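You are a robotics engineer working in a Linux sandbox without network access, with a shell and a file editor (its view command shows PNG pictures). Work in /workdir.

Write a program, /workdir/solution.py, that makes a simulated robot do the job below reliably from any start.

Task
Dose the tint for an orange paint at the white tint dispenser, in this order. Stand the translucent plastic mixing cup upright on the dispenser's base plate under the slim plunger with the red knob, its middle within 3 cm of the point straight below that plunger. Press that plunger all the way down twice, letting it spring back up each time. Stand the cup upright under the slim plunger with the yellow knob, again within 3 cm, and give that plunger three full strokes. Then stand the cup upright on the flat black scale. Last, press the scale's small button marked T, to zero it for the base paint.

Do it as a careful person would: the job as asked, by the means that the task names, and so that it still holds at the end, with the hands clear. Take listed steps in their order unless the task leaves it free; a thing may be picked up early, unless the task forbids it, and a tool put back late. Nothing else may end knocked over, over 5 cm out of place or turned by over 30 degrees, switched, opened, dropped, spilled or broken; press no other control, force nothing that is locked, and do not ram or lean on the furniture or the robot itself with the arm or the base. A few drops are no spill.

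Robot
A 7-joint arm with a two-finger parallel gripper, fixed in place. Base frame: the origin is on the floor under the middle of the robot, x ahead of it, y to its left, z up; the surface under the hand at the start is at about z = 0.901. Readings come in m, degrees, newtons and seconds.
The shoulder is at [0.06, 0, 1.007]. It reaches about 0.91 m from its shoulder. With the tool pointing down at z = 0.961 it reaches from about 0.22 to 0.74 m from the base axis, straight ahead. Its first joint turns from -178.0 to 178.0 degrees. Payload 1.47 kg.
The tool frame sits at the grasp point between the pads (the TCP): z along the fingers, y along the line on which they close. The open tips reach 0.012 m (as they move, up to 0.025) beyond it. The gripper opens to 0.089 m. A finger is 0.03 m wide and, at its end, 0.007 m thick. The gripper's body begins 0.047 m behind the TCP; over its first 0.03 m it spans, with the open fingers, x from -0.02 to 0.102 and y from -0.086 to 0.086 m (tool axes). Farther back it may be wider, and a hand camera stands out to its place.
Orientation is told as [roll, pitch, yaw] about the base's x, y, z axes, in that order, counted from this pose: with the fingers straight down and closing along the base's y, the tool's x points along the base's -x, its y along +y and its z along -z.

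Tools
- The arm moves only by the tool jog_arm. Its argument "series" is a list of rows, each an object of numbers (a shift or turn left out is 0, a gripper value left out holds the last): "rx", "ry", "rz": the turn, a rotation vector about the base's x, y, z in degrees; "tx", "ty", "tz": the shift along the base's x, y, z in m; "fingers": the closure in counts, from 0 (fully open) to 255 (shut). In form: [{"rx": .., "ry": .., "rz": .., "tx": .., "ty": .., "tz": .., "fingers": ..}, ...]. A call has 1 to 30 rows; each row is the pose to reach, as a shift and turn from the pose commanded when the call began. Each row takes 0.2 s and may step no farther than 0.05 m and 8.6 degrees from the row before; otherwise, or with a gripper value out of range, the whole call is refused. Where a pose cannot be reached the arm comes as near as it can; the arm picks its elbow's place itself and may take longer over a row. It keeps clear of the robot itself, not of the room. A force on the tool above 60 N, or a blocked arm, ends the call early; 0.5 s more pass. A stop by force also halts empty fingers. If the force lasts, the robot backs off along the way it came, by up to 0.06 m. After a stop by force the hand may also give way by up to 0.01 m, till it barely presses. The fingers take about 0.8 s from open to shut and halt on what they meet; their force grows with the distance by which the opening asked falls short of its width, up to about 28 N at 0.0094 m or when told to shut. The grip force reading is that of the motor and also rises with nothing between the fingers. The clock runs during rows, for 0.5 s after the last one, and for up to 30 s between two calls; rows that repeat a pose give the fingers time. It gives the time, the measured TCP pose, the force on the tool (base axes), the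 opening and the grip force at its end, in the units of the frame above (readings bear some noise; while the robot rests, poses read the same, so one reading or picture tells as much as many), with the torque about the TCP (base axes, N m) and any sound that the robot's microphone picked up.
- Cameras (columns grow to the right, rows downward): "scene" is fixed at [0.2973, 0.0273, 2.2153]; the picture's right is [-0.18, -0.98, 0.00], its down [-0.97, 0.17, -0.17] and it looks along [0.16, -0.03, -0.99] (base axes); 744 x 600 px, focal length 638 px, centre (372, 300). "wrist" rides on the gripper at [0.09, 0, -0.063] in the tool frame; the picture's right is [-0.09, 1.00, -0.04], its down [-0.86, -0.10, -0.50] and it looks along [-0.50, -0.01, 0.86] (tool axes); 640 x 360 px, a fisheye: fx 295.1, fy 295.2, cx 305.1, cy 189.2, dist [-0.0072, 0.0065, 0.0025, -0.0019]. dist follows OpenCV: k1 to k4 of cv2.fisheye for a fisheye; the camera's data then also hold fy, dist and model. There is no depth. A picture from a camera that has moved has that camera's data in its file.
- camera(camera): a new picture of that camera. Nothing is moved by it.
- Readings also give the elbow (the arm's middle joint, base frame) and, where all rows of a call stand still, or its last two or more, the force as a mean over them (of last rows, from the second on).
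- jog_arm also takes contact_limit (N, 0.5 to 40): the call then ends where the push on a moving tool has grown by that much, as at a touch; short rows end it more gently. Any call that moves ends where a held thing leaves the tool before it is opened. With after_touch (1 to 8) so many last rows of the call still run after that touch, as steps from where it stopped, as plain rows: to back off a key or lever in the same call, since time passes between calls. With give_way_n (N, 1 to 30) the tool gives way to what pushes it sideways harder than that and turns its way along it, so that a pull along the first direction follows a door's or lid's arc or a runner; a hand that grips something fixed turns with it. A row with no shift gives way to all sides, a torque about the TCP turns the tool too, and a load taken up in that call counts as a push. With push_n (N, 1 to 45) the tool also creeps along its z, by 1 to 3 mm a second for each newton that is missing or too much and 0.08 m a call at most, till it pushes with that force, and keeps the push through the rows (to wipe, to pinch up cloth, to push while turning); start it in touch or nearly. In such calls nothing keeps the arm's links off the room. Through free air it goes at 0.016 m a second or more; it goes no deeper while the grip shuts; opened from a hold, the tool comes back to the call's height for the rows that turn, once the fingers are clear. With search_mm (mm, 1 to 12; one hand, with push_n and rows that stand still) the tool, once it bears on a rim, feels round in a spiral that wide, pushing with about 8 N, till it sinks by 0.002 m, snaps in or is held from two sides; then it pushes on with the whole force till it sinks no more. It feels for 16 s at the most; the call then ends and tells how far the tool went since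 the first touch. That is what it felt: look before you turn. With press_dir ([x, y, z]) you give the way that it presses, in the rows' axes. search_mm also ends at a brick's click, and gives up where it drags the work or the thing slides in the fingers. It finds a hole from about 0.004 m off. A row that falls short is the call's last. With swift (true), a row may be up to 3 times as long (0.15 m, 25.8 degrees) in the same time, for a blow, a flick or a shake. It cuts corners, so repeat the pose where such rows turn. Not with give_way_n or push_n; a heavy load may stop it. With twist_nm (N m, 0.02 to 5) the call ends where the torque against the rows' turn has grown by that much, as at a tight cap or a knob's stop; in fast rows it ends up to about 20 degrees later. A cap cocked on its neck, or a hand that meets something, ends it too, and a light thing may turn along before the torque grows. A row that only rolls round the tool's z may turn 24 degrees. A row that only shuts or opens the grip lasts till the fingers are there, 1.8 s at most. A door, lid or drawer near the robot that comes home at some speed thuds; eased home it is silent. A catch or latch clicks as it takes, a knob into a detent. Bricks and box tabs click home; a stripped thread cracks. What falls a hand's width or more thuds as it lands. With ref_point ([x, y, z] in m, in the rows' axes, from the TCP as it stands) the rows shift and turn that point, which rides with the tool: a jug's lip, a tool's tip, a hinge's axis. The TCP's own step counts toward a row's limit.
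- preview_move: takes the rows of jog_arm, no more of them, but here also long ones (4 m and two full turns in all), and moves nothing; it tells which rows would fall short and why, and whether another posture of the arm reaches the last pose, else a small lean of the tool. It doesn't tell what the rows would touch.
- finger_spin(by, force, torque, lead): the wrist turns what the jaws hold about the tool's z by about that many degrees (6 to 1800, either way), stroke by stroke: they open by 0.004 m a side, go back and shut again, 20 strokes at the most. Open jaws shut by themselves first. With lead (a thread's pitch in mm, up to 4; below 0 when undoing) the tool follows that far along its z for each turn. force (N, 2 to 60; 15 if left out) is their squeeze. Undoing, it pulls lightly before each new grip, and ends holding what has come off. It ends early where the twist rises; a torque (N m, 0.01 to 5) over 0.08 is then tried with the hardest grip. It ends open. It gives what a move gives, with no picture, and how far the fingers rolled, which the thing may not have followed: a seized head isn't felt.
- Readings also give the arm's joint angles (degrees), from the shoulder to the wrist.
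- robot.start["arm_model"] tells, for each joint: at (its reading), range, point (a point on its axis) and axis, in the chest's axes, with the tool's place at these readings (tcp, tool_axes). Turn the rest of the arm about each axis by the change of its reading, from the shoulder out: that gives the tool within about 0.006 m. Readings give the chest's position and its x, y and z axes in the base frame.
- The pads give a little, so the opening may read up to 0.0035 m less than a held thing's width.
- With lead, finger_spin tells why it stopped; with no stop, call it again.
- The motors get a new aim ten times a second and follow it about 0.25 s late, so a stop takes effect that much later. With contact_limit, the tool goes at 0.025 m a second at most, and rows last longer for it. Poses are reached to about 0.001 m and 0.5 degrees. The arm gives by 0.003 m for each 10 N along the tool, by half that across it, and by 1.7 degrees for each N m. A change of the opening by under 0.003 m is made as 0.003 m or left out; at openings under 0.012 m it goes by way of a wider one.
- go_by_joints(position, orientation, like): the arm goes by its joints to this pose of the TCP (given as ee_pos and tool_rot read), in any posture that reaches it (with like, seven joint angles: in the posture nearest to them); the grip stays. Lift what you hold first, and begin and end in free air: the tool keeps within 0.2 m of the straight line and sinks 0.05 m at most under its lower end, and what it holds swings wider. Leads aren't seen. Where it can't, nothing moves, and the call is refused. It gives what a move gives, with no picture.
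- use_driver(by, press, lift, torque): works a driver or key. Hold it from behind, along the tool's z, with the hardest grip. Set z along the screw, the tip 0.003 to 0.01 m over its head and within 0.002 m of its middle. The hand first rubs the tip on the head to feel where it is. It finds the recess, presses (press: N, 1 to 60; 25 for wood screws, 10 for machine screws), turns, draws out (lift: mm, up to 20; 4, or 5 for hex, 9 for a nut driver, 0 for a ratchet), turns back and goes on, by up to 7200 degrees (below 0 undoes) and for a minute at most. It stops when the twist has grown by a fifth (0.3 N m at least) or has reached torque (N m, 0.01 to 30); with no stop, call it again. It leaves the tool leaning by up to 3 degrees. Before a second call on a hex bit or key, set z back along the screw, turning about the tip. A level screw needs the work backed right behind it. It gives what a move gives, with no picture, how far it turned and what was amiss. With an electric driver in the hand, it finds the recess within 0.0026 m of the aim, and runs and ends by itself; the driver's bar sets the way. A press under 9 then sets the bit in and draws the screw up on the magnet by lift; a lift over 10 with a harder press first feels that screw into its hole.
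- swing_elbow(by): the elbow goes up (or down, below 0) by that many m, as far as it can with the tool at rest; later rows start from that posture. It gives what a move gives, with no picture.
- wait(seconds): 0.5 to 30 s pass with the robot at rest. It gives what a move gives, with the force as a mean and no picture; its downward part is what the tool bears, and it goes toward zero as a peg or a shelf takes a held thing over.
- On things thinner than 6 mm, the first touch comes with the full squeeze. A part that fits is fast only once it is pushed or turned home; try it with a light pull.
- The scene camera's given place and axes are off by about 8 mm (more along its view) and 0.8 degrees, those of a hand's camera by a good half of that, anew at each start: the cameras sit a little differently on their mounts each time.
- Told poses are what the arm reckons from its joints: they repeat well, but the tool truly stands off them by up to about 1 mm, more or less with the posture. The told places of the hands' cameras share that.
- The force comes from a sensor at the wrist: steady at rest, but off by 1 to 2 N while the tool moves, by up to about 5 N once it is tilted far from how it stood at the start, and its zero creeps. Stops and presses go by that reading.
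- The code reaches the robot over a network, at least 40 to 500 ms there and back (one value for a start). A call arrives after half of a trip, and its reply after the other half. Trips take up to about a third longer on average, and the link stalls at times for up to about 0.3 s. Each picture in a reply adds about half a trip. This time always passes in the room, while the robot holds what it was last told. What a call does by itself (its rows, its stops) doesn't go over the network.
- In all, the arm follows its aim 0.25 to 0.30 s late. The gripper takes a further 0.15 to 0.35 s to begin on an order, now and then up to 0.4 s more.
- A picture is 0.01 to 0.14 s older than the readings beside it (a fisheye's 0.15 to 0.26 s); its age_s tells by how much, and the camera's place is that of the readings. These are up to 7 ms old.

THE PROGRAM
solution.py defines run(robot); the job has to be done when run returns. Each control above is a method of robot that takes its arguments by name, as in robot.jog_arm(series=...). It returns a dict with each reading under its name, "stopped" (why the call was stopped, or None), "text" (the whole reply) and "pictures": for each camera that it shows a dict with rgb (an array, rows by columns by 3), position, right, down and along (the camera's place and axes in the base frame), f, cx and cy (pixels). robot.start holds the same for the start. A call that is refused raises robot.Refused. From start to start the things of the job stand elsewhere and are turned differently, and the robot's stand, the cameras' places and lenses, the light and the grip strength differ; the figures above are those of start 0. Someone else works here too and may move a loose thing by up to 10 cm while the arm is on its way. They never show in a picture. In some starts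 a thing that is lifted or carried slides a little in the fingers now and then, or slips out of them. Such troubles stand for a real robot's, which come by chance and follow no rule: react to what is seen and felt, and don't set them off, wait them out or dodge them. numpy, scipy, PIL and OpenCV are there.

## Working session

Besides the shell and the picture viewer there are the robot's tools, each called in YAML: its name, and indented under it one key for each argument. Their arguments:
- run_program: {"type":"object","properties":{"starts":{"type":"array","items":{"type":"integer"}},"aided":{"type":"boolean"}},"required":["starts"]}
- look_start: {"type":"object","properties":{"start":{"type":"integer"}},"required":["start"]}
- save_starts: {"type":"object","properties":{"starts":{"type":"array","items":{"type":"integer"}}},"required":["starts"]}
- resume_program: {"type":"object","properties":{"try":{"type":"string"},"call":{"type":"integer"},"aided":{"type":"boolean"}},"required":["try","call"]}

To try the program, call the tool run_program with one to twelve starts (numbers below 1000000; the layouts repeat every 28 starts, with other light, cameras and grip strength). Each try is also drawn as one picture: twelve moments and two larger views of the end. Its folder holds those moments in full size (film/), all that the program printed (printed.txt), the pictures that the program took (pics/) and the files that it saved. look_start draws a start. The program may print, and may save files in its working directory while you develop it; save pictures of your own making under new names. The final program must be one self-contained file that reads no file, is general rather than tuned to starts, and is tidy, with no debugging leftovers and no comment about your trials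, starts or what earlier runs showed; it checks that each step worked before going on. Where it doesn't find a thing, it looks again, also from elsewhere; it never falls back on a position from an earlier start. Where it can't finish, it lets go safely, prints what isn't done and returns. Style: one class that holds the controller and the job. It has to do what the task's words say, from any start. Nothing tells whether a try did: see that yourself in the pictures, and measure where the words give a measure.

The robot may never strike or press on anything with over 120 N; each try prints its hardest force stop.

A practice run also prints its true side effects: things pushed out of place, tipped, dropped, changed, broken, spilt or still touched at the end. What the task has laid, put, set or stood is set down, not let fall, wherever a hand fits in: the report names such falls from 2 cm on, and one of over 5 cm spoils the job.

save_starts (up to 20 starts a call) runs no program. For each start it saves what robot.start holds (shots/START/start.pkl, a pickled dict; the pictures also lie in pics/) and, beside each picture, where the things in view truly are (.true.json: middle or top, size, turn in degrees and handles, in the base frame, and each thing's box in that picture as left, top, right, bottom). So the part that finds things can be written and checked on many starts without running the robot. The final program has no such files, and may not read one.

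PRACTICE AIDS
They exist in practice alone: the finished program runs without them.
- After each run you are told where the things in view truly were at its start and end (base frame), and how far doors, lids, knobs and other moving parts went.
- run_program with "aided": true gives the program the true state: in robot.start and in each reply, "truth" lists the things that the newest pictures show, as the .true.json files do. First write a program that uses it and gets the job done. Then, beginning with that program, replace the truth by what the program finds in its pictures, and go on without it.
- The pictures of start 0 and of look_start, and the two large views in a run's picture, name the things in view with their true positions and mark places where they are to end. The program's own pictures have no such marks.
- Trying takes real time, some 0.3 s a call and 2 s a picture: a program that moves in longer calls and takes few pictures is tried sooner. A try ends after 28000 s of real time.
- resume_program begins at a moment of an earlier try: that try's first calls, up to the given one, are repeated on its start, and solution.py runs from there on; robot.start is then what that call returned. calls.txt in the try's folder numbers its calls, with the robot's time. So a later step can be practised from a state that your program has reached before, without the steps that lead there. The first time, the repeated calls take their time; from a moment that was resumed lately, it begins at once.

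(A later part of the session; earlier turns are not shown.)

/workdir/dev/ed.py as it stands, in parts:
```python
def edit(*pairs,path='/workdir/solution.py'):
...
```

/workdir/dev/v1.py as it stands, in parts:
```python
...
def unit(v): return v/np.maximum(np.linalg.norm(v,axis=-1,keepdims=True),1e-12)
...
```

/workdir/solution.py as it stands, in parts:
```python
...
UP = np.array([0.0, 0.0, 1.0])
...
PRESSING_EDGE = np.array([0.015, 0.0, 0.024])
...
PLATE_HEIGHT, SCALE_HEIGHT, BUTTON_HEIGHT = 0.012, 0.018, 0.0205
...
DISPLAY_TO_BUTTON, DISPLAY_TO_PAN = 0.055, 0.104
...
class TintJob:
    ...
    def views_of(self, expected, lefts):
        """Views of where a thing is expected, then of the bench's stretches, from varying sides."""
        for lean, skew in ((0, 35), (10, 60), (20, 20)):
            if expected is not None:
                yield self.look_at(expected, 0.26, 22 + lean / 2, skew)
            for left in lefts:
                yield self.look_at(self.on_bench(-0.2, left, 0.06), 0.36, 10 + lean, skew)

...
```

```bash
cd /workdir && cat -n solution.py | sed -n 1,420p
```

```text
     1	"""Dose red and yellow tint into the mixing cup, stand the cup on the scale and zero the scale.
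     2	
     3	Lengths are in metres, angles in degrees and forces in newtons; points are in the base frame.
     4	The hand leans forward and pinches the cup's wall, so that it fits under the dispenser's shelf.
     5	"""
     6	import itertools
     7	
     8	import cv2
     9	import numpy as np
    10	from scipy.spatial.transform import Rotation
    11	
    12	RECIPE = {"red": 2, "yellow": 3}
    13	HUES = {"red": 2, "yellow": 45}
    14	UP = np.array([0.0, 0.0, 1.0])
    15	
    16	# The robot. Points on the hand are in the tool frame.
    17	FINGERS_DOWN = np.diag([-1.0, 1.0, -1.0])
    18	OPEN_TIPS = np.array([[0.011, 0.05, 0.012], [0.011, -0.05, 0.012]])
    19	PRESSING_EDGE = np.array([0.015, 0.0, 0.024])
    20	WRIST_TO_TCP = 0.247
    21	SHOULDER = np.array([0.06, 0.0, 1.007])
    22	MAST = np.array([-0.09, 0.163])
    23	HALF_OPEN, SHUT = 130, 255
    24	LEAST_HOLDING_GAP = 0.003
    25	HARDEST_PRESS = 47
    26	LONGEST_LAG = 0.039  # a tool that trails its aim by more counts as blocked
    27	
    28	# The shapes of the things; heights count from the bench.
    29	ROUGH_BENCH_Z = 0.90
    30	KNOB_RADIUS, KNOB_THICKNESS, KNOB_HEIGHT, KNOB_SPACING, STROKE = 0.02, 0.014, 0.38, 0.12, 0.016
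    31	PLATE_HEIGHT, SCALE_HEIGHT, BUTTON_HEIGHT = 0.012, 0.018, 0.0205
    32	CUP_HEIGHT, CUP_BASE_RADIUS, CUP_RIM_RADIUS = 0.11, 0.039, 0.051
    33	DISPLAY_SIZE = np.array([0.061, 0.025])
    34	DISPLAY_TO_BUTTON, DISPLAY_TO_PAN = 0.055, 0.104
    35	
    36	LEAST_CUP_SCORE = 0.45
    37	PLACING_TOLERANCE = 0.018
    38	LOW_LEAN, STEEP_LEAN = 50, 30
    39	NEAR_STANDOFF, SHELF_STANDOFF = 0.08, 0.15
    40	
    41	
    42	# Geometry
    43	
    44	def length(vectors):
    45	    return np.linalg.norm(vectors, axis=-1)
    46	
    47	
    48	def unit(vectors):
    49	    return vectors / np.maximum(length(vectors), 1e-12)[..., None]
    50	
    51	
    52	def level(heading):
    53	    """The horizontal unit vector of each heading."""
    54	    angle = np.radians(heading)
    55	    return np.stack([np.cos(angle), np.sin(angle), np.zeros_like(angle)], -1)
    56	
    57	
    58	def heading_of(vector):
    59	    return np.degrees(np.arctan2(vector[1], vector[0]))
    60	
    61	
    62	def bearing(point):
    63	    return heading_of(point - SHOULDER)
    64	
    65	
    66	def grid(*ranges):
    67	    return np.stack(np.meshgrid(*ranges, indexing="ij"), -1)
    68	
    69	
    70	def turned(rotation_vector):
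    71	    return Rotation.from_rotvec(rotation_vector, degrees=True).as_matrix()
    72	
    73	
    74	def turn_between(axes, new_axes):
    75	    return Rotation.from_matrix(new_axes @ axes.T).as_rotvec(degrees=True)
    76	
    77	
    78	def tool_axes(heading, lean):
    79	    """Fingers leaning from straight down toward a heading, with the camera underneath."""
    80	    return turned(heading * UP) @ turned([0, -lean, 0]) @ FINGERS_DOWN
    81	
    82	
    83	def crossing(points, directions):
    84	    """The point nearest to all the lines through the points."""
    85	    across = np.eye(3) - np.array([np.outer(way, way) for way in directions])
    86	    return np.linalg.pinv(across.sum(0)) @ np.einsum("nij,nj->i", across, points)
    87	
    88	
    89	def roomy(position, axes):
    90	    """Whether the arm is neither folded up, nor stretched out, nor close to the robot's mast."""
    91	    arm = position - WRIST_TO_TCP * axes[:, 2] - SHOULDER
    92	    reach = np.hypot(arm @ axes[:, 2], length(np.cross(arm, axes[:, 2])) - 0.076)
    93	    mast, arm = MAST - SHOULDER[:2], arm[:2]
    94	    nearest = np.clip(mast @ arm / (arm @ arm), 0, 1) * arm
    95	    return 0.2 < reach < 0.62 and length(nearest - mast) > 0.1 and length(arm - mast) > 0.14
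    96	
    97	
    98	def jog_row(shift, turn):
    99	    return dict(zip(("tx", "ty", "tz", "rx", "ry", "rz"), map(float, [*shift, *turn])))
   100	
   101	
   102	# Cameras
   103	
   104	def make_view(picture):
   105	    return {
   106	        "rgb": picture["rgb"],
   107	        "eye": np.array(picture["position"], float),
   108	        "axes": np.array([picture["right"], picture["down"], picture["along"]], float),
   109	        "focal": np.array([picture["f"], picture.get("fy", picture["f"])], float),
   110	        "centre": np.array([picture["cx"], picture["cy"]], float),
   111	        "fisheye": [*picture["dist"][::-1], 1] if picture.get("model") == "fisheye" else None,
   112	    }
   113	
   114	
   115	def project(view, points):
   116	    """The pixels at which points are seen."""
   117	    local = (points - view["eye"]) @ view["axes"].T
   118	    angle = np.arctan2(length(local[..., :2]), local[..., 2])
   119	    radius = angle * np.polyval(view["fisheye"], angle ** 2) if view["fisheye"] else np.tan(angle)
   120	    return unit(local[..., :2]) * radius[..., None] * view["focal"] + view["centre"]
   121	
   122	
   123	def sight(view, pixels):
   124	    """The directions in which pixels look."""
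   125	    offset = (pixels - view["centre"]) / view["focal"]
   126	    radius = length(offset)[..., None]
   127	    angle = np.arctan(radius)
   128	    if view["fisheye"]:
   129	        for _ in range(8):
   130	            angle = radius / np.polyval(view["fisheye"], angle ** 2)
   131	    return np.concatenate([unit(offset) * np.sin(angle), np.cos(angle)], -1) @ view["axes"]
   132	
   133	
   134	def sample(image, pixels):
   135	    return cv2.remap(image, pixels.astype(np.float32), None, cv2.INTER_LINEAR)
   136	
   137	
   138	def blur(image, sigma):
   139	    return cv2.GaussianBlur(image.astype(np.float32), (0, 0), sigma)
   140	
   141	
   142	def mount_error(views, position, axes):
   143	    """How far the hand camera sits from its told place (tool frame), judged by the open fingers.
   144	
   145	    The fingers are what stays dark in all the views; the pose is that of the last view.
   146	    """
   147	    view = views[-1]
   148	    brightest = np.max([each["rgb"].max(-1) for each in views], 0)
   149	    tips, rays = position + OPEN_TIPS @ axes.T, []
   150	    for expected in project(view, tips).round().astype(int):
   151	        corner = np.maximum(expected - 45, 0)
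   152	        window = brightest[corner[1]:expected[1] + 45, corner[0]:expected[0] + 45]
   153	        dark = (window <= np.percentile(window, [3, 45]).mean()).astype(np.uint8)
   154	        _, labels, stats, _ = cv2.connectedComponentsWithStats(dark)
   155	        finger = labels == 1 + stats[1:, cv2.CC_STAT_AREA].argmax()
   156	        ways = sight(view, np.argwhere(finger)[:, ::-1] + corner)
   157	        outward = np.arctan2(ways @ axes[:, 0], ways @ axes[:, 2]) * view["focal"][0]
   158	        rays.append(unit(ways[outward > outward.max() - 1.8].mean(0)))
   159	    eye = crossing(tips, rays)
   160	    if length(eye - view["eye"]) > 0.02 or length(np.cross(tips - eye, rays)).max() > 0.002:
   161	        return None
   162	    return (eye - view["eye"]) @ axes
   163	
   164	
   165	# Seeing the knobs
   166	
   167	def patch_shape(contour):
   168	    """The middle and the second moments of a patch of pixels."""
   169	    m = cv2.moments(contour)
   170	    return (np.array([m["m10"], m["m01"]]) / m["m00"],
   171	            np.array([[m["mu20"], m["mu11"]], [m["mu11"], m["mu02"]]]) / m["m00"])
   172	
   173	
   174	def colour_patches(view, colour):
   175	    """The shapes of the convex patches of a colour, at several degrees of saturation."""
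   176	    hue, saturation, value = cv2.split(cv2.cvtColor(blur(view["rgb"], 0.7), cv2.COLOR_RGB2HSV))
   177	    tinted = (abs((hue - HUES[colour] + 180) % 360 - 180) < 21) & (value > 25)
   178	    patches = []
   179	    for least in np.arange(0.35, 0.9, 0.1):
   180	        mask = (tinted & (saturation > least)).astype(np.uint8)
   181	        mask = cv2.morphologyEx(mask, cv2.MORPH_OPEN, np.ones((3, 3)))
   182	        for contour in cv2.findContours(mask, cv2.RETR_LIST, cv2.CHAIN_APPROX_NONE)[0]:
   183	            area = -cv2.contourArea(contour, oriented=True)
   184	            if area > max(60, 0.87 * cv2.contourArea(cv2.convexHull(contour))):
   185	                patches.append(patch_shape(contour))
   186	    return patches
   187	
   188	
   189	def knob_misfit(view, middle, patch):
   190	    """How much a patch differs in size, shape and place from a knob with that middle."""
   191	    ring = KNOB_RADIUS * level(np.arange(0, 360, 15.0)) + KNOB_THICKNESS / 2 * UP
   192	    pixels = project(view, middle + np.concatenate([ring, -ring]))
   193	    centre, moments = patch_shape(cv2.convexHull(pixels.astype(np.float32)))
   194	    stretch = np.log(np.linalg.eigvals(np.linalg.solve(moments, patch[1])).real) / 2
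   195	    return length(stretch) + 0.3 * length(centre - patch[0]) / np.sqrt(np.trace(moments))
   196	
   197	
   198	def best_knob(candidates):
   199	    """The top of the best of the (misfit, middle) candidates, or None if none is a knob."""
   200	    misfit, middle = min(candidates, key=lambda each: each[0], default=(np.inf, None))
   201	    return middle + KNOB_THICKNESS / 2 * UP if misfit < 0.3 else None
   202	
   203	
   204	def knobs_from_above(view):
   205	    """The rough tops of the red and yellow knobs, from one steep view that shows them side by side."""
   206	    def candidates(colour):
   207	        for patch in colour_patches(view, colour):
   208	            way = sight(view, patch[0])
   209	            middle = view["eye"] + way * (ROUGH_BENCH_Z + KNOB_HEIGHT - view["eye"][2]) / way[2]
   210	            if 0.4 < length(middle - SHOULDER) < 0.9:
   211	                yield knob_misfit(view, middle, patch), middle
   212	
   213	    best, least_misfit = (None, None), 0.6
   214	    for red, yellow in itertools.product(candidates("red"), candidates("yellow")):
   215	        misfit = red[0] + yellow[0] + 3 * abs(length(red[1] - yellow[1]) / KNOB_SPACING - 1)
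   216	        if misfit < least_misfit:
   217	            best, least_misfit = (red[1], yellow[1]), misfit
   218	    return best
   219	
   220	
   221	def knob_from_two_views(views, colour):
   222	    candidates = []
   223	    for patches in itertools.product(*[colour_patches(view, colour) for view in views]):
   224	        seen = list(zip(views, patches))
   225	        middle = crossing([view["eye"] for view in views],
   226	                          [sight(view, patch[0]) for view, patch in seen])
   227	        if abs(middle[2] - ROUGH_BENCH_Z - KNOB_HEIGHT) < 0.04 and length(middle - SHOULDER) < 0.9:
   228	            candidates.append((max(knob_misfit(view, middle, patch) for view, patch in seen),
   229	                               middle))
   230	    return best_knob(candidates)
   231	
   232	
   233	def knob_near(view, colour, top):
   234	    """A knob's top, corrected across the line of sight from where it is expected."""
   235	    candidates = []
   236	    for patch in colour_patches(view, colour):
   237	        way = sight(view, patch[0])
   238	        middle = view["eye"] + way * length((top - view["eye"])[:2]) / length(way[:2])
   239	        if length(middle - top) < 0.03:
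   240	            candidates.append((knob_misfit(view, middle, patch), middle))
   241	    return best_knob(candidates)
   242	
   243	
   244	# Seeing the cup
   245	
   246	def edges_and_tones(rgb):
   247	    """Edge directions (as doubled angles, faint edges counting nearly in full) and log colours."""
   248	    red, green, blue = cv2.split(np.log(rgb.astype(np.float32) + 25))
   249	    light = (red + green + blue) / 3
   250	    light -= np.percentile(light, 90)
   251	    tones = blur(light, 0.8), blur(green - red, 1.8), blur(green - blue, 1.8)
   252	    edges, energy = 0, 0
   253	    for tone, weight in zip(tones, (1, 5, 1.3)):
   254	        down, right = np.gradient(weight * tone)
   255	        edges = edges + np.dstack([down ** 2 - right ** 2, -2 * down * right])
   256	        energy = energy + down ** 2 + right ** 2
   257	    grain = 2.5 * np.percentile(energy, 15) + 1e-7
   258	    return edges / (energy + grain)[..., None], np.dstack(tones)
   259	
   260	
   261	def cup_scores(view, edges, tones, poses, size):
   262	    """How well cups at the poses (middle, then the axis' x and y) fit the picture, up to 1.
   263	
   264	    Rim, base and both flanks have to lie along edges, and the inside has to be pale and even.
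   265	    """
   266	    axis = unit(np.c_[poses[:, 3:], np.ones(len(poses))])
   267	    foot = poses[:, :3] - size * CUP_HEIGHT / 2 * axis
   268	    to_eye = view["eye"] - foot
   269	    side = unit(np.cross(axis, to_eye))
   270	    front = np.cross(side, axis)
   271	    flare = CUP_RIM_RADIUS - CUP_BASE_RADIUS
   272	    rise, distance = (to_eye * axis).sum(1), (to_eye * front).sum(1) + 1e-6
   273	    radius_at_eye = size * CUP_BASE_RADIUS + flare * rise / CUP_HEIGHT
   274	    flank = np.arccos(np.clip(radius_at_eye / distance, 0, 0.99))[:, None]
   275	
   276	    def wall_pixels(angle, share):
   277	        angle, share = np.asarray(angle)[..., None], np.asarray(share)[..., None]
   278	        outward = np.cos(angle) * front[:, None] + np.sin(angle) * side[:, None]
   279	        offset = (CUP_BASE_RADIUS + flare * share) * outward + CUP_HEIGHT * share * axis[:, None]
   280	        return project(view, foot[:, None] + size * offset)
   281	
   282	    def support(line):
   283	        x, y = np.moveaxis(unit(np.diff(line, axis=1)), -1, 0)
   284	        found = sample(edges, (line[:, 1:] + line[:, :-1]) / 2)
   285	        return np.maximum((found[..., 0] * (x * x - y * y) + found[..., 1] * 2 * x * y).mean(1), 0)
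   286	
   287	    upward = np.linspace(0.03, 0.93, 11)
   288	    parts = np.array([support(wall_pixels(np.linspace(0, 2 * np.pi, 29), 1.014)),
   289	                      support(wall_pixels(flank * np.linspace(-1, 1, 9), 0.018)),
   290	                      support(wall_pixels(flank, upward)),
   291	                      support(wall_pixels(-flank, upward))])
   292	    outline = np.exp([0.35, 0.11, 0.27, 0.27] @ np.log(parts + 0.1)) - 0.1
   293	    oblique = np.clip((distance / length(to_eye) - 0.2) / 0.15, 0, 1)
   294	
   295	    around = np.linspace(-0.8, 0.8, 7)
   296	    spots = np.concatenate([grid(around, np.linspace(0.3, 0.9, 6)),
   297	                            grid(around + np.pi, [0.7, 0.85])], 1)
   298	    inside = sample(tones, wall_pixels(*spots.reshape(-1, 2).T))
   299	    patchy = abs(inside - np.median(inside, 1, keepdims=True)).mean(1) - [0.1, 0.025, 0.03]
   300	    dark = -0.42 - np.percentile(inside[..., 0], 5, axis=1)
   301	    return (outline * oblique - np.maximum(patchy, 0) @ [2, 4, 4] - np.maximum(dark, 0)
   302	            - 0.3 * length(poses[:, 3:]))
   303	
   304	
   305	def feet_near(foot, rises=(0,)):
   306	    span = np.arange(-0.024, 0.025, 0.004)
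   307	    return foot + grid(span, span, rises).reshape(-1, 3)
   308	
   309	
   310	def fit_cup(view, feet, size):
   311	    """The (foot, axis) of the cup that stands near one of the supposed feet, or None."""
   312	    edges, tones = edges_and_tones(view["rgb"])
   313	    coarse, fine = blur(edges, 2.5), blur(edges, 0.8)
   314	    random = np.random.default_rng(0)
   315	
   316	    def refine(seed):
   317	        def rate(field, trials):
   318	            off_height = np.maximum(abs(trials[:, 2] - seed[2]) - 0.003, 0)
   319	            return cup_scores(view, field, tones, trials, size) - 15 * off_height
   320	
   321	        pose, spread = seed, np.diag([0.007, 0.007, 0.004, 0.08, 0.08]) ** 2
   322	        for field in [coarse] * 4 + [fine] * 5:
   323	            trials = random.multivariate_normal(pose, spread, 500)
   324	            elite = trials[rate(field, trials).argsort()[-30:]]
   325	            pose, spread = elite.mean(0), 0.2 * spread + 1.3 * np.cov(elite.T)
   326	        return rate(fine, pose[None])[0], pose
   327	
   328	    seeds = np.c_[feet + size * CUP_HEIGHT / 2 * UP, np.zeros((len(feet), 2))]
   329	    scores = cup_scores(view, coarse, tones, seeds, size)
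   330	    fits = []
   331	    for _ in range(5):
   332	        fits.append(refine(seeds[scores.argmax()]))
   333	        scores[length(seeds - seeds[scores.argmax()]) < 0.012] = -np.inf
   334	    score, pose = max(fits, key=lambda fit: fit[0])
   335	    if score < LEAST_CUP_SCORE:
   336	        return None
   337	    axis = unit(np.r_[pose[3:], 1])
   338	    return pose[:3] - size * CUP_HEIGHT / 2 * axis, axis
   339	
   340	
   341	# Seeing the scale
   342	
   343	def scale_panel(view, around):
   344	    """The middles of the scale's display and T button, looked for level with a point, or None.
   345	
   346	    They show as a light oblong on black, with a small light mark in line with it.
   347	    """
   348	    pixel = 0.001
   349	    span = np.arange(-0.25, 0.25, pixel)
   350	    plan = sample(view["rgb"][..., 1].copy(), project(view, around + grid(span, span, [0])[:, :, 0]))
   351	    best, least_misfit = None, 0.3
   352	    for threshold in np.percentile(view["rgb"][..., 1], 90) * np.arange(0.3, 0.75, 0.1):
   353	        light = (plan.T > threshold).astype(np.uint8)
   354	        oblongs, marks = [], []
   355	        for contour in cv2.findContours(light, cv2.RETR_LIST, cv2.CHAIN_APPROX_NONE)[0]:
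   356	            corners = cv2.boxPoints(cv2.minAreaRect(contour)) * pixel + span[0] + around[:2]
   357	            sides = np.array(sorted(np.diff(corners[:3], axis=0), key=length, reverse=True))
   358	            extent = length(sides) + pixel
   359	            filled = -cv2.contourArea(contour, oriented=True) * pixel ** 2 / extent.prod()
   360	            if filled > 0.75 and extent[0] > 0.03:
   361	                oblongs.append((corners.mean(0), unit(sides[0]), length(extent / DISPLAY_SIZE - 1)))
   362	            elif filled > 0 and 0.005 < extent[1] and extent[0] < 0.018:
   363	                marks.append(contour[:, 0].mean(0) * pixel + span[0] + around[:2])
   364	        for (middle, along, misfit), mark in itertools.product(oblongs, marks):
   365	            right = along * np.sign((mark - middle) @ along)
   366	            misfit += length(mark - middle - DISPLAY_TO_BUTTON * right) / 0.04
   367	            if misfit < least_misfit:
   368	                button = middle + right * ((mark - middle) @ right)
   369	                best, least_misfit = (np.r_[middle, around[2]], np.r_[button, around[2]]), misfit
   370	    return best
   371	
   372	
   373	def reads_zero(view, display, button):
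   374	    """Whether the text in the display is as short as "0 g", where a weight takes more digits."""
   375	    right = unit(button - display)
   376	    spots = grid(np.linspace(-0.44, 0.44, 89), np.linspace(-0.3, 0.3, 25)) * DISPLAY_SIZE
   377	    points = display + spots @ [right, np.cross(UP, right)]
   378	    face = sample(view["rgb"][..., 1].copy(), project(view, points))
   379	    inked = spots[(face <= np.percentile(face, [2, 80]).mean()).any(1), 0, 0]
   380	    return np.ptp(inked) < 0.56 * DISPLAY_SIZE[0]
   381	
   382	
   383	def black_around(view, foot):
   384	    """Whether the surface shows black on both sides of a cup's foot, as on the scale."""
   385	    away = level(heading_of(foot - view["eye"]))
   386	    spots = grid([-0.055, 0.055], np.linspace(0, 0.02, 9)) @ [np.cross(UP, away), away]
   387	    green = view["rgb"][..., 1].copy()
   388	    shade = np.median(sample(green, project(view, foot + spots)), 1)
   389	    return shade.max() < 0.35 * np.percentile(green, 90)
   390	
   391	
   392	class TintJob:
   393	    """The arm's controller and the job. A step that cannot be done raises RuntimeError."""
   394	
   395	    def __init__(self, robot):
   396	        self.robot = robot
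   397	        self.note(robot.start)
   398	        self.mount = (make_view(robot.start["pictures"]["wrist"])["eye"] - self.position) @ self.axes
   399	        self.mount_fix = np.zeros(3)
   400	        self.knobs = {}      # the top of each knob
   401	        self.origin = None   # the point of the bench below the red knob
   402	        self.face = None     # the heading into the dispenser
   403	        self.cup = None      # where the cup's foot was last
   404	        self.cup_size = 1.0
   405	        self.at_cup = False  # whether a finger may be inside the cup
   406	
   407	    # The job
   408	
   409	    def run(self):
   410	        steps = [("find the dispenser", self.survey), ("find the cup", self.measure_cup)]
   411	        steps += [(f"dose the {colour} tint", lambda colour=colour: self.dose(colour))
   412	                  for colour in RECIPE]
   413	        steps += [("stand the cup on the scale", self.weigh), ("zero the scale", self.tare)]
   414	        for done, (name, step) in enumerate(steps):
   415	            try:
   416	                step()
   417	            except (RuntimeError, self.robot.Refused) as trouble:
   418	                print(f"Stopped: {trouble}. Not done: {', '.join(s[0] for s in steps[done:])}.")
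   419	                self.let_go()
   420	                return
```

```bash
cd /workdir && cat -n solution.py | sed -n 420,900p
```

```text
   420	                return
   421	            print(f"Done: {name}.")
   422	
   423	    def survey(self):
   424	        """Locate the knobs, and with them the dispenser and the height of the bench."""
   425	        all_views = [make_view(self.robot.start["pictures"]["wrist"])]
   426	        for attempt, sweep in enumerate((10, 45, -30, 25, -10)):
   427	            scene = make_view(self.robot.camera(camera="scene")["pictures"]["scene"])
   428	            if attempt % 2 or not self.set_dispenser(*knobs_from_above(scene)):
   429	                self.face = sweep
   430	                self.origin = np.r_[(SHOULDER + 0.52 * level(sweep))[:2], ROUGH_BENCH_Z]
   431	            target = self.on_bench(0, -0.06, KNOB_HEIGHT)
   432	            views = [self.look_at(target, 0.3, 45, 20), self.look_at(target, 0.25, 52, 55)]
   433	            all_views += views + [self.look_at(self.on_bench(-0.2, -0.08, 0.06), 0.36, 12, 25)]
   434	            error = mount_error(all_views, self.position, self.axes)
   435	            if error is None:
   436	                continue
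   437	            self.mount_fix = self.mount_fix + error
   438	            for view in views:
   439	                view["eye"] += view["tool"] @ error
   440	            if self.set_dispenser(*[knob_from_two_views(views, colour) for colour in RECIPE]):
   441	                return
   442	        raise RuntimeError("the dispenser's knobs were not found")
   443	
   444	    def measure_cup(self):
   445	        """Find the cup, and tell its size from where the line of sight meets the bench."""
   446	        self.find_cup()
   447	        foot, _ = self.find_cup()
   448	        eye = self.position + self.axes @ (self.mount + self.mount_fix)
   449	        self.cup_size = np.clip((eye[2] - self.surface(foot)) / (eye[2] - foot[2]), 0.92, 1.08)
   450	
   451	    def dose(self, colour):
   452	        """Stand the cup under a plunger and give the plunger its strokes."""
   453	        spot = np.r_[self.knobs[colour][:2], self.origin[2] + PLATE_HEIGHT]
   454	        for _ in range(8):
   455	            cup = self.find_cup()
   456	            if self.stands_at(cup, spot):
   457	                print(f"The cup stands {1000 * length((cup[0] - spot)[:2]):.0f} mm "
   458	                      f"from the point below the {colour} plunger.")
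   459	                self.pump(colour)
   460	                return
   461	            if self.bring_cup(cup, spot - 0.005 * level(self.face)):
   462	                self.let_go()
   463	        raise RuntimeError(f"the cup could not be stood under the {colour} plunger")
   464	
   465	    def weigh(self):
   466	        """Stand the cup in the middle of the scale's pan."""
   467	        display = None
   468	        for _ in range(8):
   469	            display, button = self.find_scale(display)
   470	            pan = display + DISPLAY_TO_PAN * np.cross(UP, unit(button - display))
   471	            cup = self.find_cup()
   472	            if self.stands_at(cup, pan):
   473	                return
   474	            if self.bring_cup(cup, pan):
   475	                if not black_around(self.picture(), pan):
   476	                    print("The scale is not under the cup: taking the cup back.")
   477	                    self.carry(cup[0], self.plan_pinch(cup[0], UP, LOW_LEAN, 0)[1])
   478	                self.let_go()
   479	        raise RuntimeError("the cup could not be stood on the scale")
   480	
   481	    def tare(self):
   482	        """Press the button T, and see that the display goes to zero."""
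   483	        button = self.cup - DISPLAY_TO_PAN * level(self.face)
   484	        for _ in range(4):
   485	            _, button = self.find_scale(button)
   486	            top = np.r_[button[:2], self.origin[2] + BUTTON_HEIGHT]
   487	
   488	            def poses(heading):
   489	                axes = tool_axes(heading, 12)
   490	                return [(top + lift * UP - axes @ PRESSING_EDGE, axes) for lift in (0.15, 0.05, 0)]
   491	
   492	            plan = self.reachable(poses, top, bearing(top) - 35)
   493	            if plan is None:
   494	                raise RuntimeError("the button T is out of reach")
   495	            high, low, (contact, axes) = plan
   496	            self.move(*high, fingers=SHUT)
   497	            self.move(*low)
   498	            panel = scale_panel(self.picture(), button)
   499	            if panel is not None and length(panel[1] - button) < 0.01:
   500	                self.push_button(contact + panel[1] - button, axes)
   501	            self.move(*high)
   502	            self.note(self.robot.wait(seconds=3))
   503	            view = self.picture()
   504	            panel = scale_panel(view, button)
   505	            if panel is not None and reads_zero(view, *panel):
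   506	                return
   507	        raise RuntimeError("the scale does not read zero")
   508	
   509	    # Pressing
   510	
   511	    def pump(self, colour):
   512	        """Give a plunger its full strokes with the shut fingertips."""
   513	        top = self.knobs[colour]
   514	        axes = tool_axes(np.clip(self.face - 42, bearing(top) - 36, bearing(top) - 20), LOW_LEAN)
   515	        edge, inward = axes @ PRESSING_EDGE, level(self.face)
   516	        self.move(top - edge + 0.03 * UP - 0.11 * inward, axes, fingers=SHUT)
   517	        self.move(top - edge + 0.025 * UP, axes)
   518	        self.lower_elbow()
   519	        self.move(top - edge + 0.012 * UP, axes)
   520	        seen = knob_near(self.picture(), colour, top)
   521	        top = top if seen is None else seen
   522	        for _ in range(RECIPE[colour]):
   523	            self.move(top - edge + 0.012 * UP, axes)
   524	            depth = self.stroke(top[2] - edge[2])
   525	            self.move(top - edge + 0.012 * UP, axes)
   526	            print(f"The {colour} plunger went down {1000 * depth:.1f} mm.")
   527	            if not STROKE - 0.003 < depth < STROKE + 0.008:
   528	                raise RuntimeError(f"the {colour} plunger did not make a full stroke")
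   529	            if not self.sprung_back(colour, top):
   530	                raise RuntimeError(f"the {colour} plunger stays down")
   531	        self.move(top - edge + 0.03 * UP - 0.14 * inward, axes)
   532	
   533	    def lower_elbow(self):
   534	        """Swing the elbow out to the side, where the arm gives less under a downward push."""
   535	        for _ in range(3):
   536	            wrist = self.position + self.axes @ [0.06, 0, -WRIST_TO_TCP]
   537	            line, elbow = unit(wrist - SHOULDER), self.reading["elbow"] - SHOULDER
   538	            sideways = unit(np.cross(line, UP))
   539	            if abs(elbow @ sideways) > 0.9 * (elbow @ np.cross(sideways, line)):
   540	                return
   541	            self.note(self.robot.swing_elbow(by=-0.02))
   542	
   543	    def stroke(self, contact_z):
   544	        """Push down till the plunger yields no more, come up again and tell how deep it went."""
   545	        start_z, aim_z, step = self.position[2], contact_z - STROKE - 0.002, 0.004
   546	        going = self.shift((aim_z - start_z) * UP, step=0.006)
   547	        depth = contact_z - self.position[2]
   548	        while (going and depth < STROKE + 0.008 and self.reading["force"][2] < HARDEST_PRESS
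   549	               and self.position[2] - aim_z + step < LONGEST_LAG):
   550	            going = self.shift(-step * UP)
   551	            aim_z -= step
   552	            before, depth = depth, max(depth, contact_z - self.position[2])
   553	            if depth - before < 0.0006 and depth > STROKE - 0.003:
   554	                break
   555	        self.shift((start_z - (aim_z if going else self.position[2])) * UP, step=0.01)
   556	        return depth
   557	
   558	    def sprung_back(self, colour, top):
   559	        """Whether the knob is, within a few seconds, no longer seen below its resting height."""
   560	        for _ in range(5):
   561	            seen = knob_near(self.picture(), colour, top)
   562	            if seen is None or seen[2] > top[2] - 0.003:
   563	                return True
   564	            self.note(self.robot.wait(seconds=1))
   565	        return False
   566	
   567	    def push_button(self, contact, axes):
   568	        """Push till the button clicks and then firmly home, and lift off it."""
   569	        self.move(contact + 0.008 * UP, axes, step=0.015)
   570	        self.move(contact + 0.008 * UP, axes)
   571	        rest, enough, pushed = self.reading["force"][2], HARDEST_PRESS - 5, 0.011
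   572	        going = self.shift(-pushed * UP, step=0.003)
   573	        while going and pushed < 0.04:
   574	            force = self.reading["force"][2] - rest
   575	            if "click" in str(self.reading.get("heard")):
   576	                enough = min(enough, 2.5 * force + 3)
   577	            if force > max(enough, 6):
   578	                break
   579	            going = self.shift(-0.003 * UP)
   580	            pushed += 0.003
   581	        self.shift((pushed + 0.01) * UP, step=0.01)
   582	
   583	    # Handling the cup
   584	
   585	    def stands_at(self, cup, spot):
   586	        foot, axis = cup
   587	        return length((foot - spot)[:2]) < PLACING_TOLERANCE and length(axis[:2]) < 0.12
   588	
   589	    def bring_cup(self, cup, goal):
   590	        """Pick the cup up and hold it just over a goal. If that fails, the hand ends free of it."""
   591	        for swerve in (0, -20, 20):
   592	            lean = LOW_LEAN
   593	            pinch = self.plan_pinch(*cup, lean, swerve)
   594	            if pinch is None:
   595	                lean, goal = STEEP_LEAN, self.on_bench(-0.06, -0.08, PLATE_HEIGHT)
   596	                pinch = self.plan_pinch(*cup, lean, swerve)
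   597	            release = self.plan_pinch(goal, UP, lean, 0)
   598	            if pinch is None or release is None:
   599	                raise RuntimeError("the cup or its place is out of reach")
   600	            position = self.close_in(cup[0], *pinch)
   601	            if position is None:
   602	                print("The cup is no longer where it was seen.")
   603	                return False
   604	            self.at_cup = True
   605	            if self.move(position, pinch[1], contact_limit=4) or length(self.position - position) < 0.004:
   606	                self.shift(fingers=SHUT)
   607	                if self.holding() and self.carry(goal, release[1]):
   608	                    return True
   609	                print("The cup is not firmly in the fingers.")
   610	                self.let_go()
   611	                return False
   612	            print("The fingers met something on their way to the cup.")
   613	            self.let_go()
   614	        return False
   615	
   616	    def plan_pinch(self, foot, axis, lean, swerve):
   617	        """A reachable pose with the fingers astride the right-hand wall of a cup, or None."""
   618	        tilt = turned(np.degrees(np.cross(UP, axis)))
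   619	
   620	        def poses(heading):
   621	            axes = tilt @ turned(5 * level(heading)) @ tool_axes(heading, lean)
   622	            position = foot + tilt @ ((self.cup_size * CUP_HEIGHT - 0.009) * UP
   623	                                      + (self.cup_size * CUP_RIM_RADIUS - 0.007) * level(heading - 93))
   624	            return [(position - self.standoff(foot) * axes[:, 2], axes), (position, axes)]
   625	
   626	        # Coming in from the left keeps the hand's body clear of the shelf; farther left is a wall.
   627	        beside = (foot - self.origin) @ level(self.face + 90) > 0.1 and not self.near_shelf(foot)
   628	        wish = bearing(foot) - 38 if beside else self.face - 48
   629	        plan = self.reachable(poses, foot, np.clip(wish, bearing(foot) - 68, bearing(foot) - 30) + swerve)
   630	        return plan and plan[-1]
   631	
   632	    def close_in(self, foot, position, axes):
   633	        """Draw near a pinch, looking at the cup on the way; the corrected pinch, or None."""
   634	        for standoff in sorted({self.standoff(foot), NEAR_STANDOFF}, reverse=True):
   635	            self.move(position - standoff * axes[:, 2], axes, fingers=HALF_OPEN)
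   636	            cup = fit_cup(self.picture(), feet_near(foot), self.cup_size)
   637	            if cup is None or length(cup[0] - foot) > 0.015:
   638	                self.move(position - self.standoff(foot) * axes[:, 2], axes)
   639	                return None
   640	            position, foot = position + cup[0] - foot, cup[0]
   641	        self.cup = foot
   642	        self.move(position - NEAR_STANDOFF * axes[:, 2], axes)
   643	        return position
   644	
   645	    def carry(self, goal, axes):
   646	        """Carry the cup low to just over a goal, seeing after each leg how it sits in the hand."""
   647	        start, start_axes, turn = self.cup, self.axes, turn_between(self.axes, axes)
   648	        gripped = in_hand = (start - self.position) @ self.axes
   649	        height = max(start[2], goal[2]) + 0.013
   650	        legs = int(length(goal - start) / 0.15) + 1
   651	        for share in np.linspace(0, 1, legs + 1):
   652	            foot = np.r_[(start + share * (goal - start))[:2], height]
   653	            leg_axes = turned(share * turn) @ start_axes
   654	            arrived = self.move(foot - leg_axes @ in_hand, leg_axes, step=0.02 if share else 0.01)
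   655	            self.cup = self.position + self.axes @ in_hand
   656	            if not (arrived and self.holding()):
   657	                return False
   658	            feet = feet_near(self.cup, np.linspace(-0.03, 0, 7))
   659	            cup = fit_cup(self.picture(), feet, self.cup_size)
   660	            if cup is not None:
   661	                self.cup = cup[0]
   662	                in_hand = (self.cup - self.position) @ self.axes
   663	            sag = (self.axes @ (gripped - in_hand))[2]
   664	            if sag > 0.01 and share < 1 and self.near_shelf(goal):
   665	                return False
   666	        self.cup = goal + 0.008 * UP
   667	        return self.move(self.cup - axes @ in_hand, axes, step=0.01)
   668	
   669	    def let_go(self):
   670	        """Lower the cup, if it is held, till it stands; open the fingers and draw them out."""
   671	        if not self.at_cup:
   672	            return
   673	        if self.holding():
   674	            self.shift(-0.06 * UP, step=0.003, contact_limit=3)
   675	        self.shift(fingers=HALF_OPEN)
   676	        self.shift(-self.standoff(self.cup) * self.axes[:, 2], step=0.02)
   677	        self.at_cup = False
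   678	
   679	    def holding(self):
   680	        return LEAST_HOLDING_GAP < self.reading["finger_gap"] < 0.03
   681	
   682	    # Finding things
   683	
   684	    def set_dispenser(self, red, yellow):
   685	        """Adopt the knobs' places, if they make sense as neighbours on the dispenser."""
   686	        if red is None or yellow is None:
   687	            return False
   688	        if not 0.08 < length(red - yellow) < 0.4 or abs(red[2] - yellow[2]) > 0.008:
   689	            return False
   690	        inward = np.cross(red - yellow, UP)
   691	        self.knobs = {"red": red, "yellow": yellow}
   692	        self.face = heading_of(inward * np.sign(inward @ (red - SHOULDER)))
   693	        self.origin = np.r_[red[:2], (red[2] + yellow[2]) / 2 - KNOB_HEIGHT]
   694	        return True
   695	
   696	    def on_bench(self, inward, left, height):
   697	        return self.origin + inward * level(self.face) + left * level(self.face + 90) + height * UP
   698	
   699	    def surface(self, points):
   700	        """The z of the bench at points, or of the dispenser's plate, which has a ramp in front."""
   701	        inward = (points - self.origin) @ level(self.face)
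   702	        left = (points - self.origin) @ level(self.face + 90)
   703	        return self.origin[2] + PLATE_HEIGHT * (left < 0.07) * np.clip((inward + 0.14) / 0.07, 0, 1)
   704	
   705	    def near_shelf(self, point):
   706	        return (point - self.origin) @ level(self.face) > -0.11
   707	
   708	    def standoff(self, foot):
   709	        """How far behind a pinch, along the fingers, the hand is free to turn and rise."""
   710	        return SHELF_STANDOFF if self.near_shelf(foot) else NEAR_STANDOFF
   711	
   712	    def views_of(self, expected, lefts):
   713	        """Views of where a thing is expected, then of the bench's stretches, from varying sides."""
   714	        for lean, skew in ((0, 35), (10, 60), (20, 20)):
   715	            if expected is not None:
   716	                yield self.look_at(expected, 0.26, 22 + lean / 2, skew)
   717	            for left in lefts:
   718	                yield self.look_at(self.on_bench(-0.2, left, 0.06), 0.36, 10 + lean, skew)
   719	
   720	    def find_cup(self):
   721	        spots = grid(np.arange(-0.32, 0.11, 0.006), np.arange(-0.5, 0.4, 0.006)).reshape(-1, 2)
   722	        feet = self.on_bench(spots[:, :1], spots[:, 1:], 0)
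   723	        feet[:, 2] = self.surface(feet)
   724	        expected = None
   725	        if self.cup is not None:
   726	            feet = np.concatenate([feet, feet_near(self.cup)])
   727	            expected = self.cup + CUP_HEIGHT / 2 * UP
   728	        for view in self.views_of(expected, (-0.08, 0.18, -0.3)):
   729	            cup = fit_cup(view, feet, self.cup_size)
   730	            if cup is not None:
   731	                self.cup = cup[0]
   732	                return cup
   733	        raise RuntimeError("no upright cup was found")
   734	
   735	    def find_scale(self, expected):
   736	        """The middles of the scale's display and T button."""
   737	        top = self.origin[2] + SCALE_HEIGHT
   738	        for view in self.views_of(expected, (0.2, -0.05, -0.3)):
   739	            ahead = view["eye"] + 0.15 * level(heading_of(view["axes"][2]))
   740	            panel = scale_panel(view, np.r_[ahead[:2], top])
   741	            if panel is not None:
   742	                return panel
   743	        raise RuntimeError("the scale's display and button were not found")
   744	
   745	    def look_at(self, point, distance, lean, skew):
   746	        """A picture of a point, with the hand headed about skew degrees to the right of it."""
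   747	        def poses(heading):
   748	            axes = tool_axes(heading, lean)
   749	            position = point - distance * tool_axes(heading, lean + 23)[:, 2] - axes @ self.mount
   750	            too_deep = max((position - self.origin) @ level(self.face) + 0.16, 0)
   751	            too_low = max(self.origin[2] + 0.2 - position[2], 0)
   752	            return [(position - too_deep * level(self.face) + too_low * UP, axes)]
   753	
   754	        plan = self.reachable(poses, point, bearing(point) - skew)
   755	        if plan is not None:
   756	            self.move(*plan[0], fingers=0)
   757	        return self.picture()
   758	
   759	    def picture(self):
   760	        self.shift()
   761	        view = make_view(self.robot.camera(camera="wrist")["pictures"]["wrist"])
   762	        view["eye"] += self.axes @ self.mount_fix
   763	        view["tool"] = self.axes
   764	        return view
   765	
   766	    # Moving
   767	
   768	    def note(self, reading):
   769	        self.reading = reading
   770	        self.position = np.array(reading["ee_pos"], float)
   771	        turn = Rotation.from_euler("xyz", reading["tool_rot"], degrees=True)
   772	        self.axes = turn.as_matrix() @ FINGERS_DOWN
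   773	
   774	    def reachable(self, poses_for, point, wish):
   775	        """The poses of the heading nearest to the wish at which the arm reaches them, or None."""
   776	        for heading in sorted(bearing(point) - np.arange(0, 84, 3), key=lambda h: abs(h - wish)):
   777	            poses = poses_for(heading)
   778	            if all(roomy(*pose) for pose in poses):
   779	                rows = [jog_row(position - self.position, turn_between(self.axes, axes))
   780	                        for position, axes in poses]
   781	                if "fall short" not in self.robot.preview_move(series=rows)["text"]:
   782	                    return poses
   783	        return None
   784	
   785	    def move(self, position, axes, **options):
   786	        return self.shift(position - self.position, turn_between(self.axes, axes), **options)
   787	
   788	    def shift(self, offset=0 * UP, turn=0 * UP, step=0.03, fingers=None, **limits):
   789	        """Shift and turn the hand's aim along a straight line; tell whether it went all the way."""
   790	        count = int(max(length(offset) / step, length(turn) / 6)) + 1
   791	        grip = {} if fingers is None else {"fingers": fingers}
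   792	        for sent in range(0, count, 30):
   793	            shares = np.arange(1, min(30, count - sent) + 1) / count
   794	            rows = [{**jog_row(share * offset, share * turn), **grip} for share in shares]
   795	            self.note(self.robot.jog_arm(series=rows, **limits))
   796	            if self.reading["stopped"] or "out of reach" in self.reading["text"]:
   797	                return False
   798	        return True
   799	
   800	
   801	def run(robot):
   802	    TintJob(robot).run()
```

```bash
cd /workdir && cat dev/ed.py && python3 - <<'E'
import sys; sys.path.insert(0,'dev')
from ed import edit
edit('''        top = self.origin[2] + SCALE_HEIGHT
        for view in self.views_of(expected, (0.2''','''        top = self.origin[2] + BUTTON_HEIGHT
        for view in self.views_of(expected, (0.2''',
'''            pan = display + DISPLAY_TO_PAN * np.cross(UP, unit(button - display))
''','''            pan = display + DISPLAY_TO_PAN * np.cross(UP, unit(button - display))
            pan[2] = self.origin[2] + SCALE_HEIGHT
''',
'''            top = np.r_[button[:2], self.origin[2] + BUTTON_HEIGHT]

''','''
''',
'''[(top + lift * UP - axes @ PRESSING_EDGE, axes)''','''[(button + lift * UP - axes @ PRESSING_EDGE, axes)''',
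'''            except (RuntimeError, self.robot.Refused) as trouble:''','''            except (RuntimeError, self.robot.Refused) as trouble:''')
E
python3 -c "import solution"
```

```text
def edit(*pairs,path='/workdir/solution.py'):
    s=open(path).read()
    for a,b in zip(pairs[::2],pairs[1::2]):
        if isinstance(a,tuple):
            assert s.count(a[0])==1,(s.count(a[0]),a[0]); i=s.index(a[0]); j=s.index(a[1],i+1); s=s[:i]+b+s[j:]
        else:
            assert s.count(a)==1,(s.count(a),a); s=s.replace(a,b)
    open(path,'w').write(s)
```

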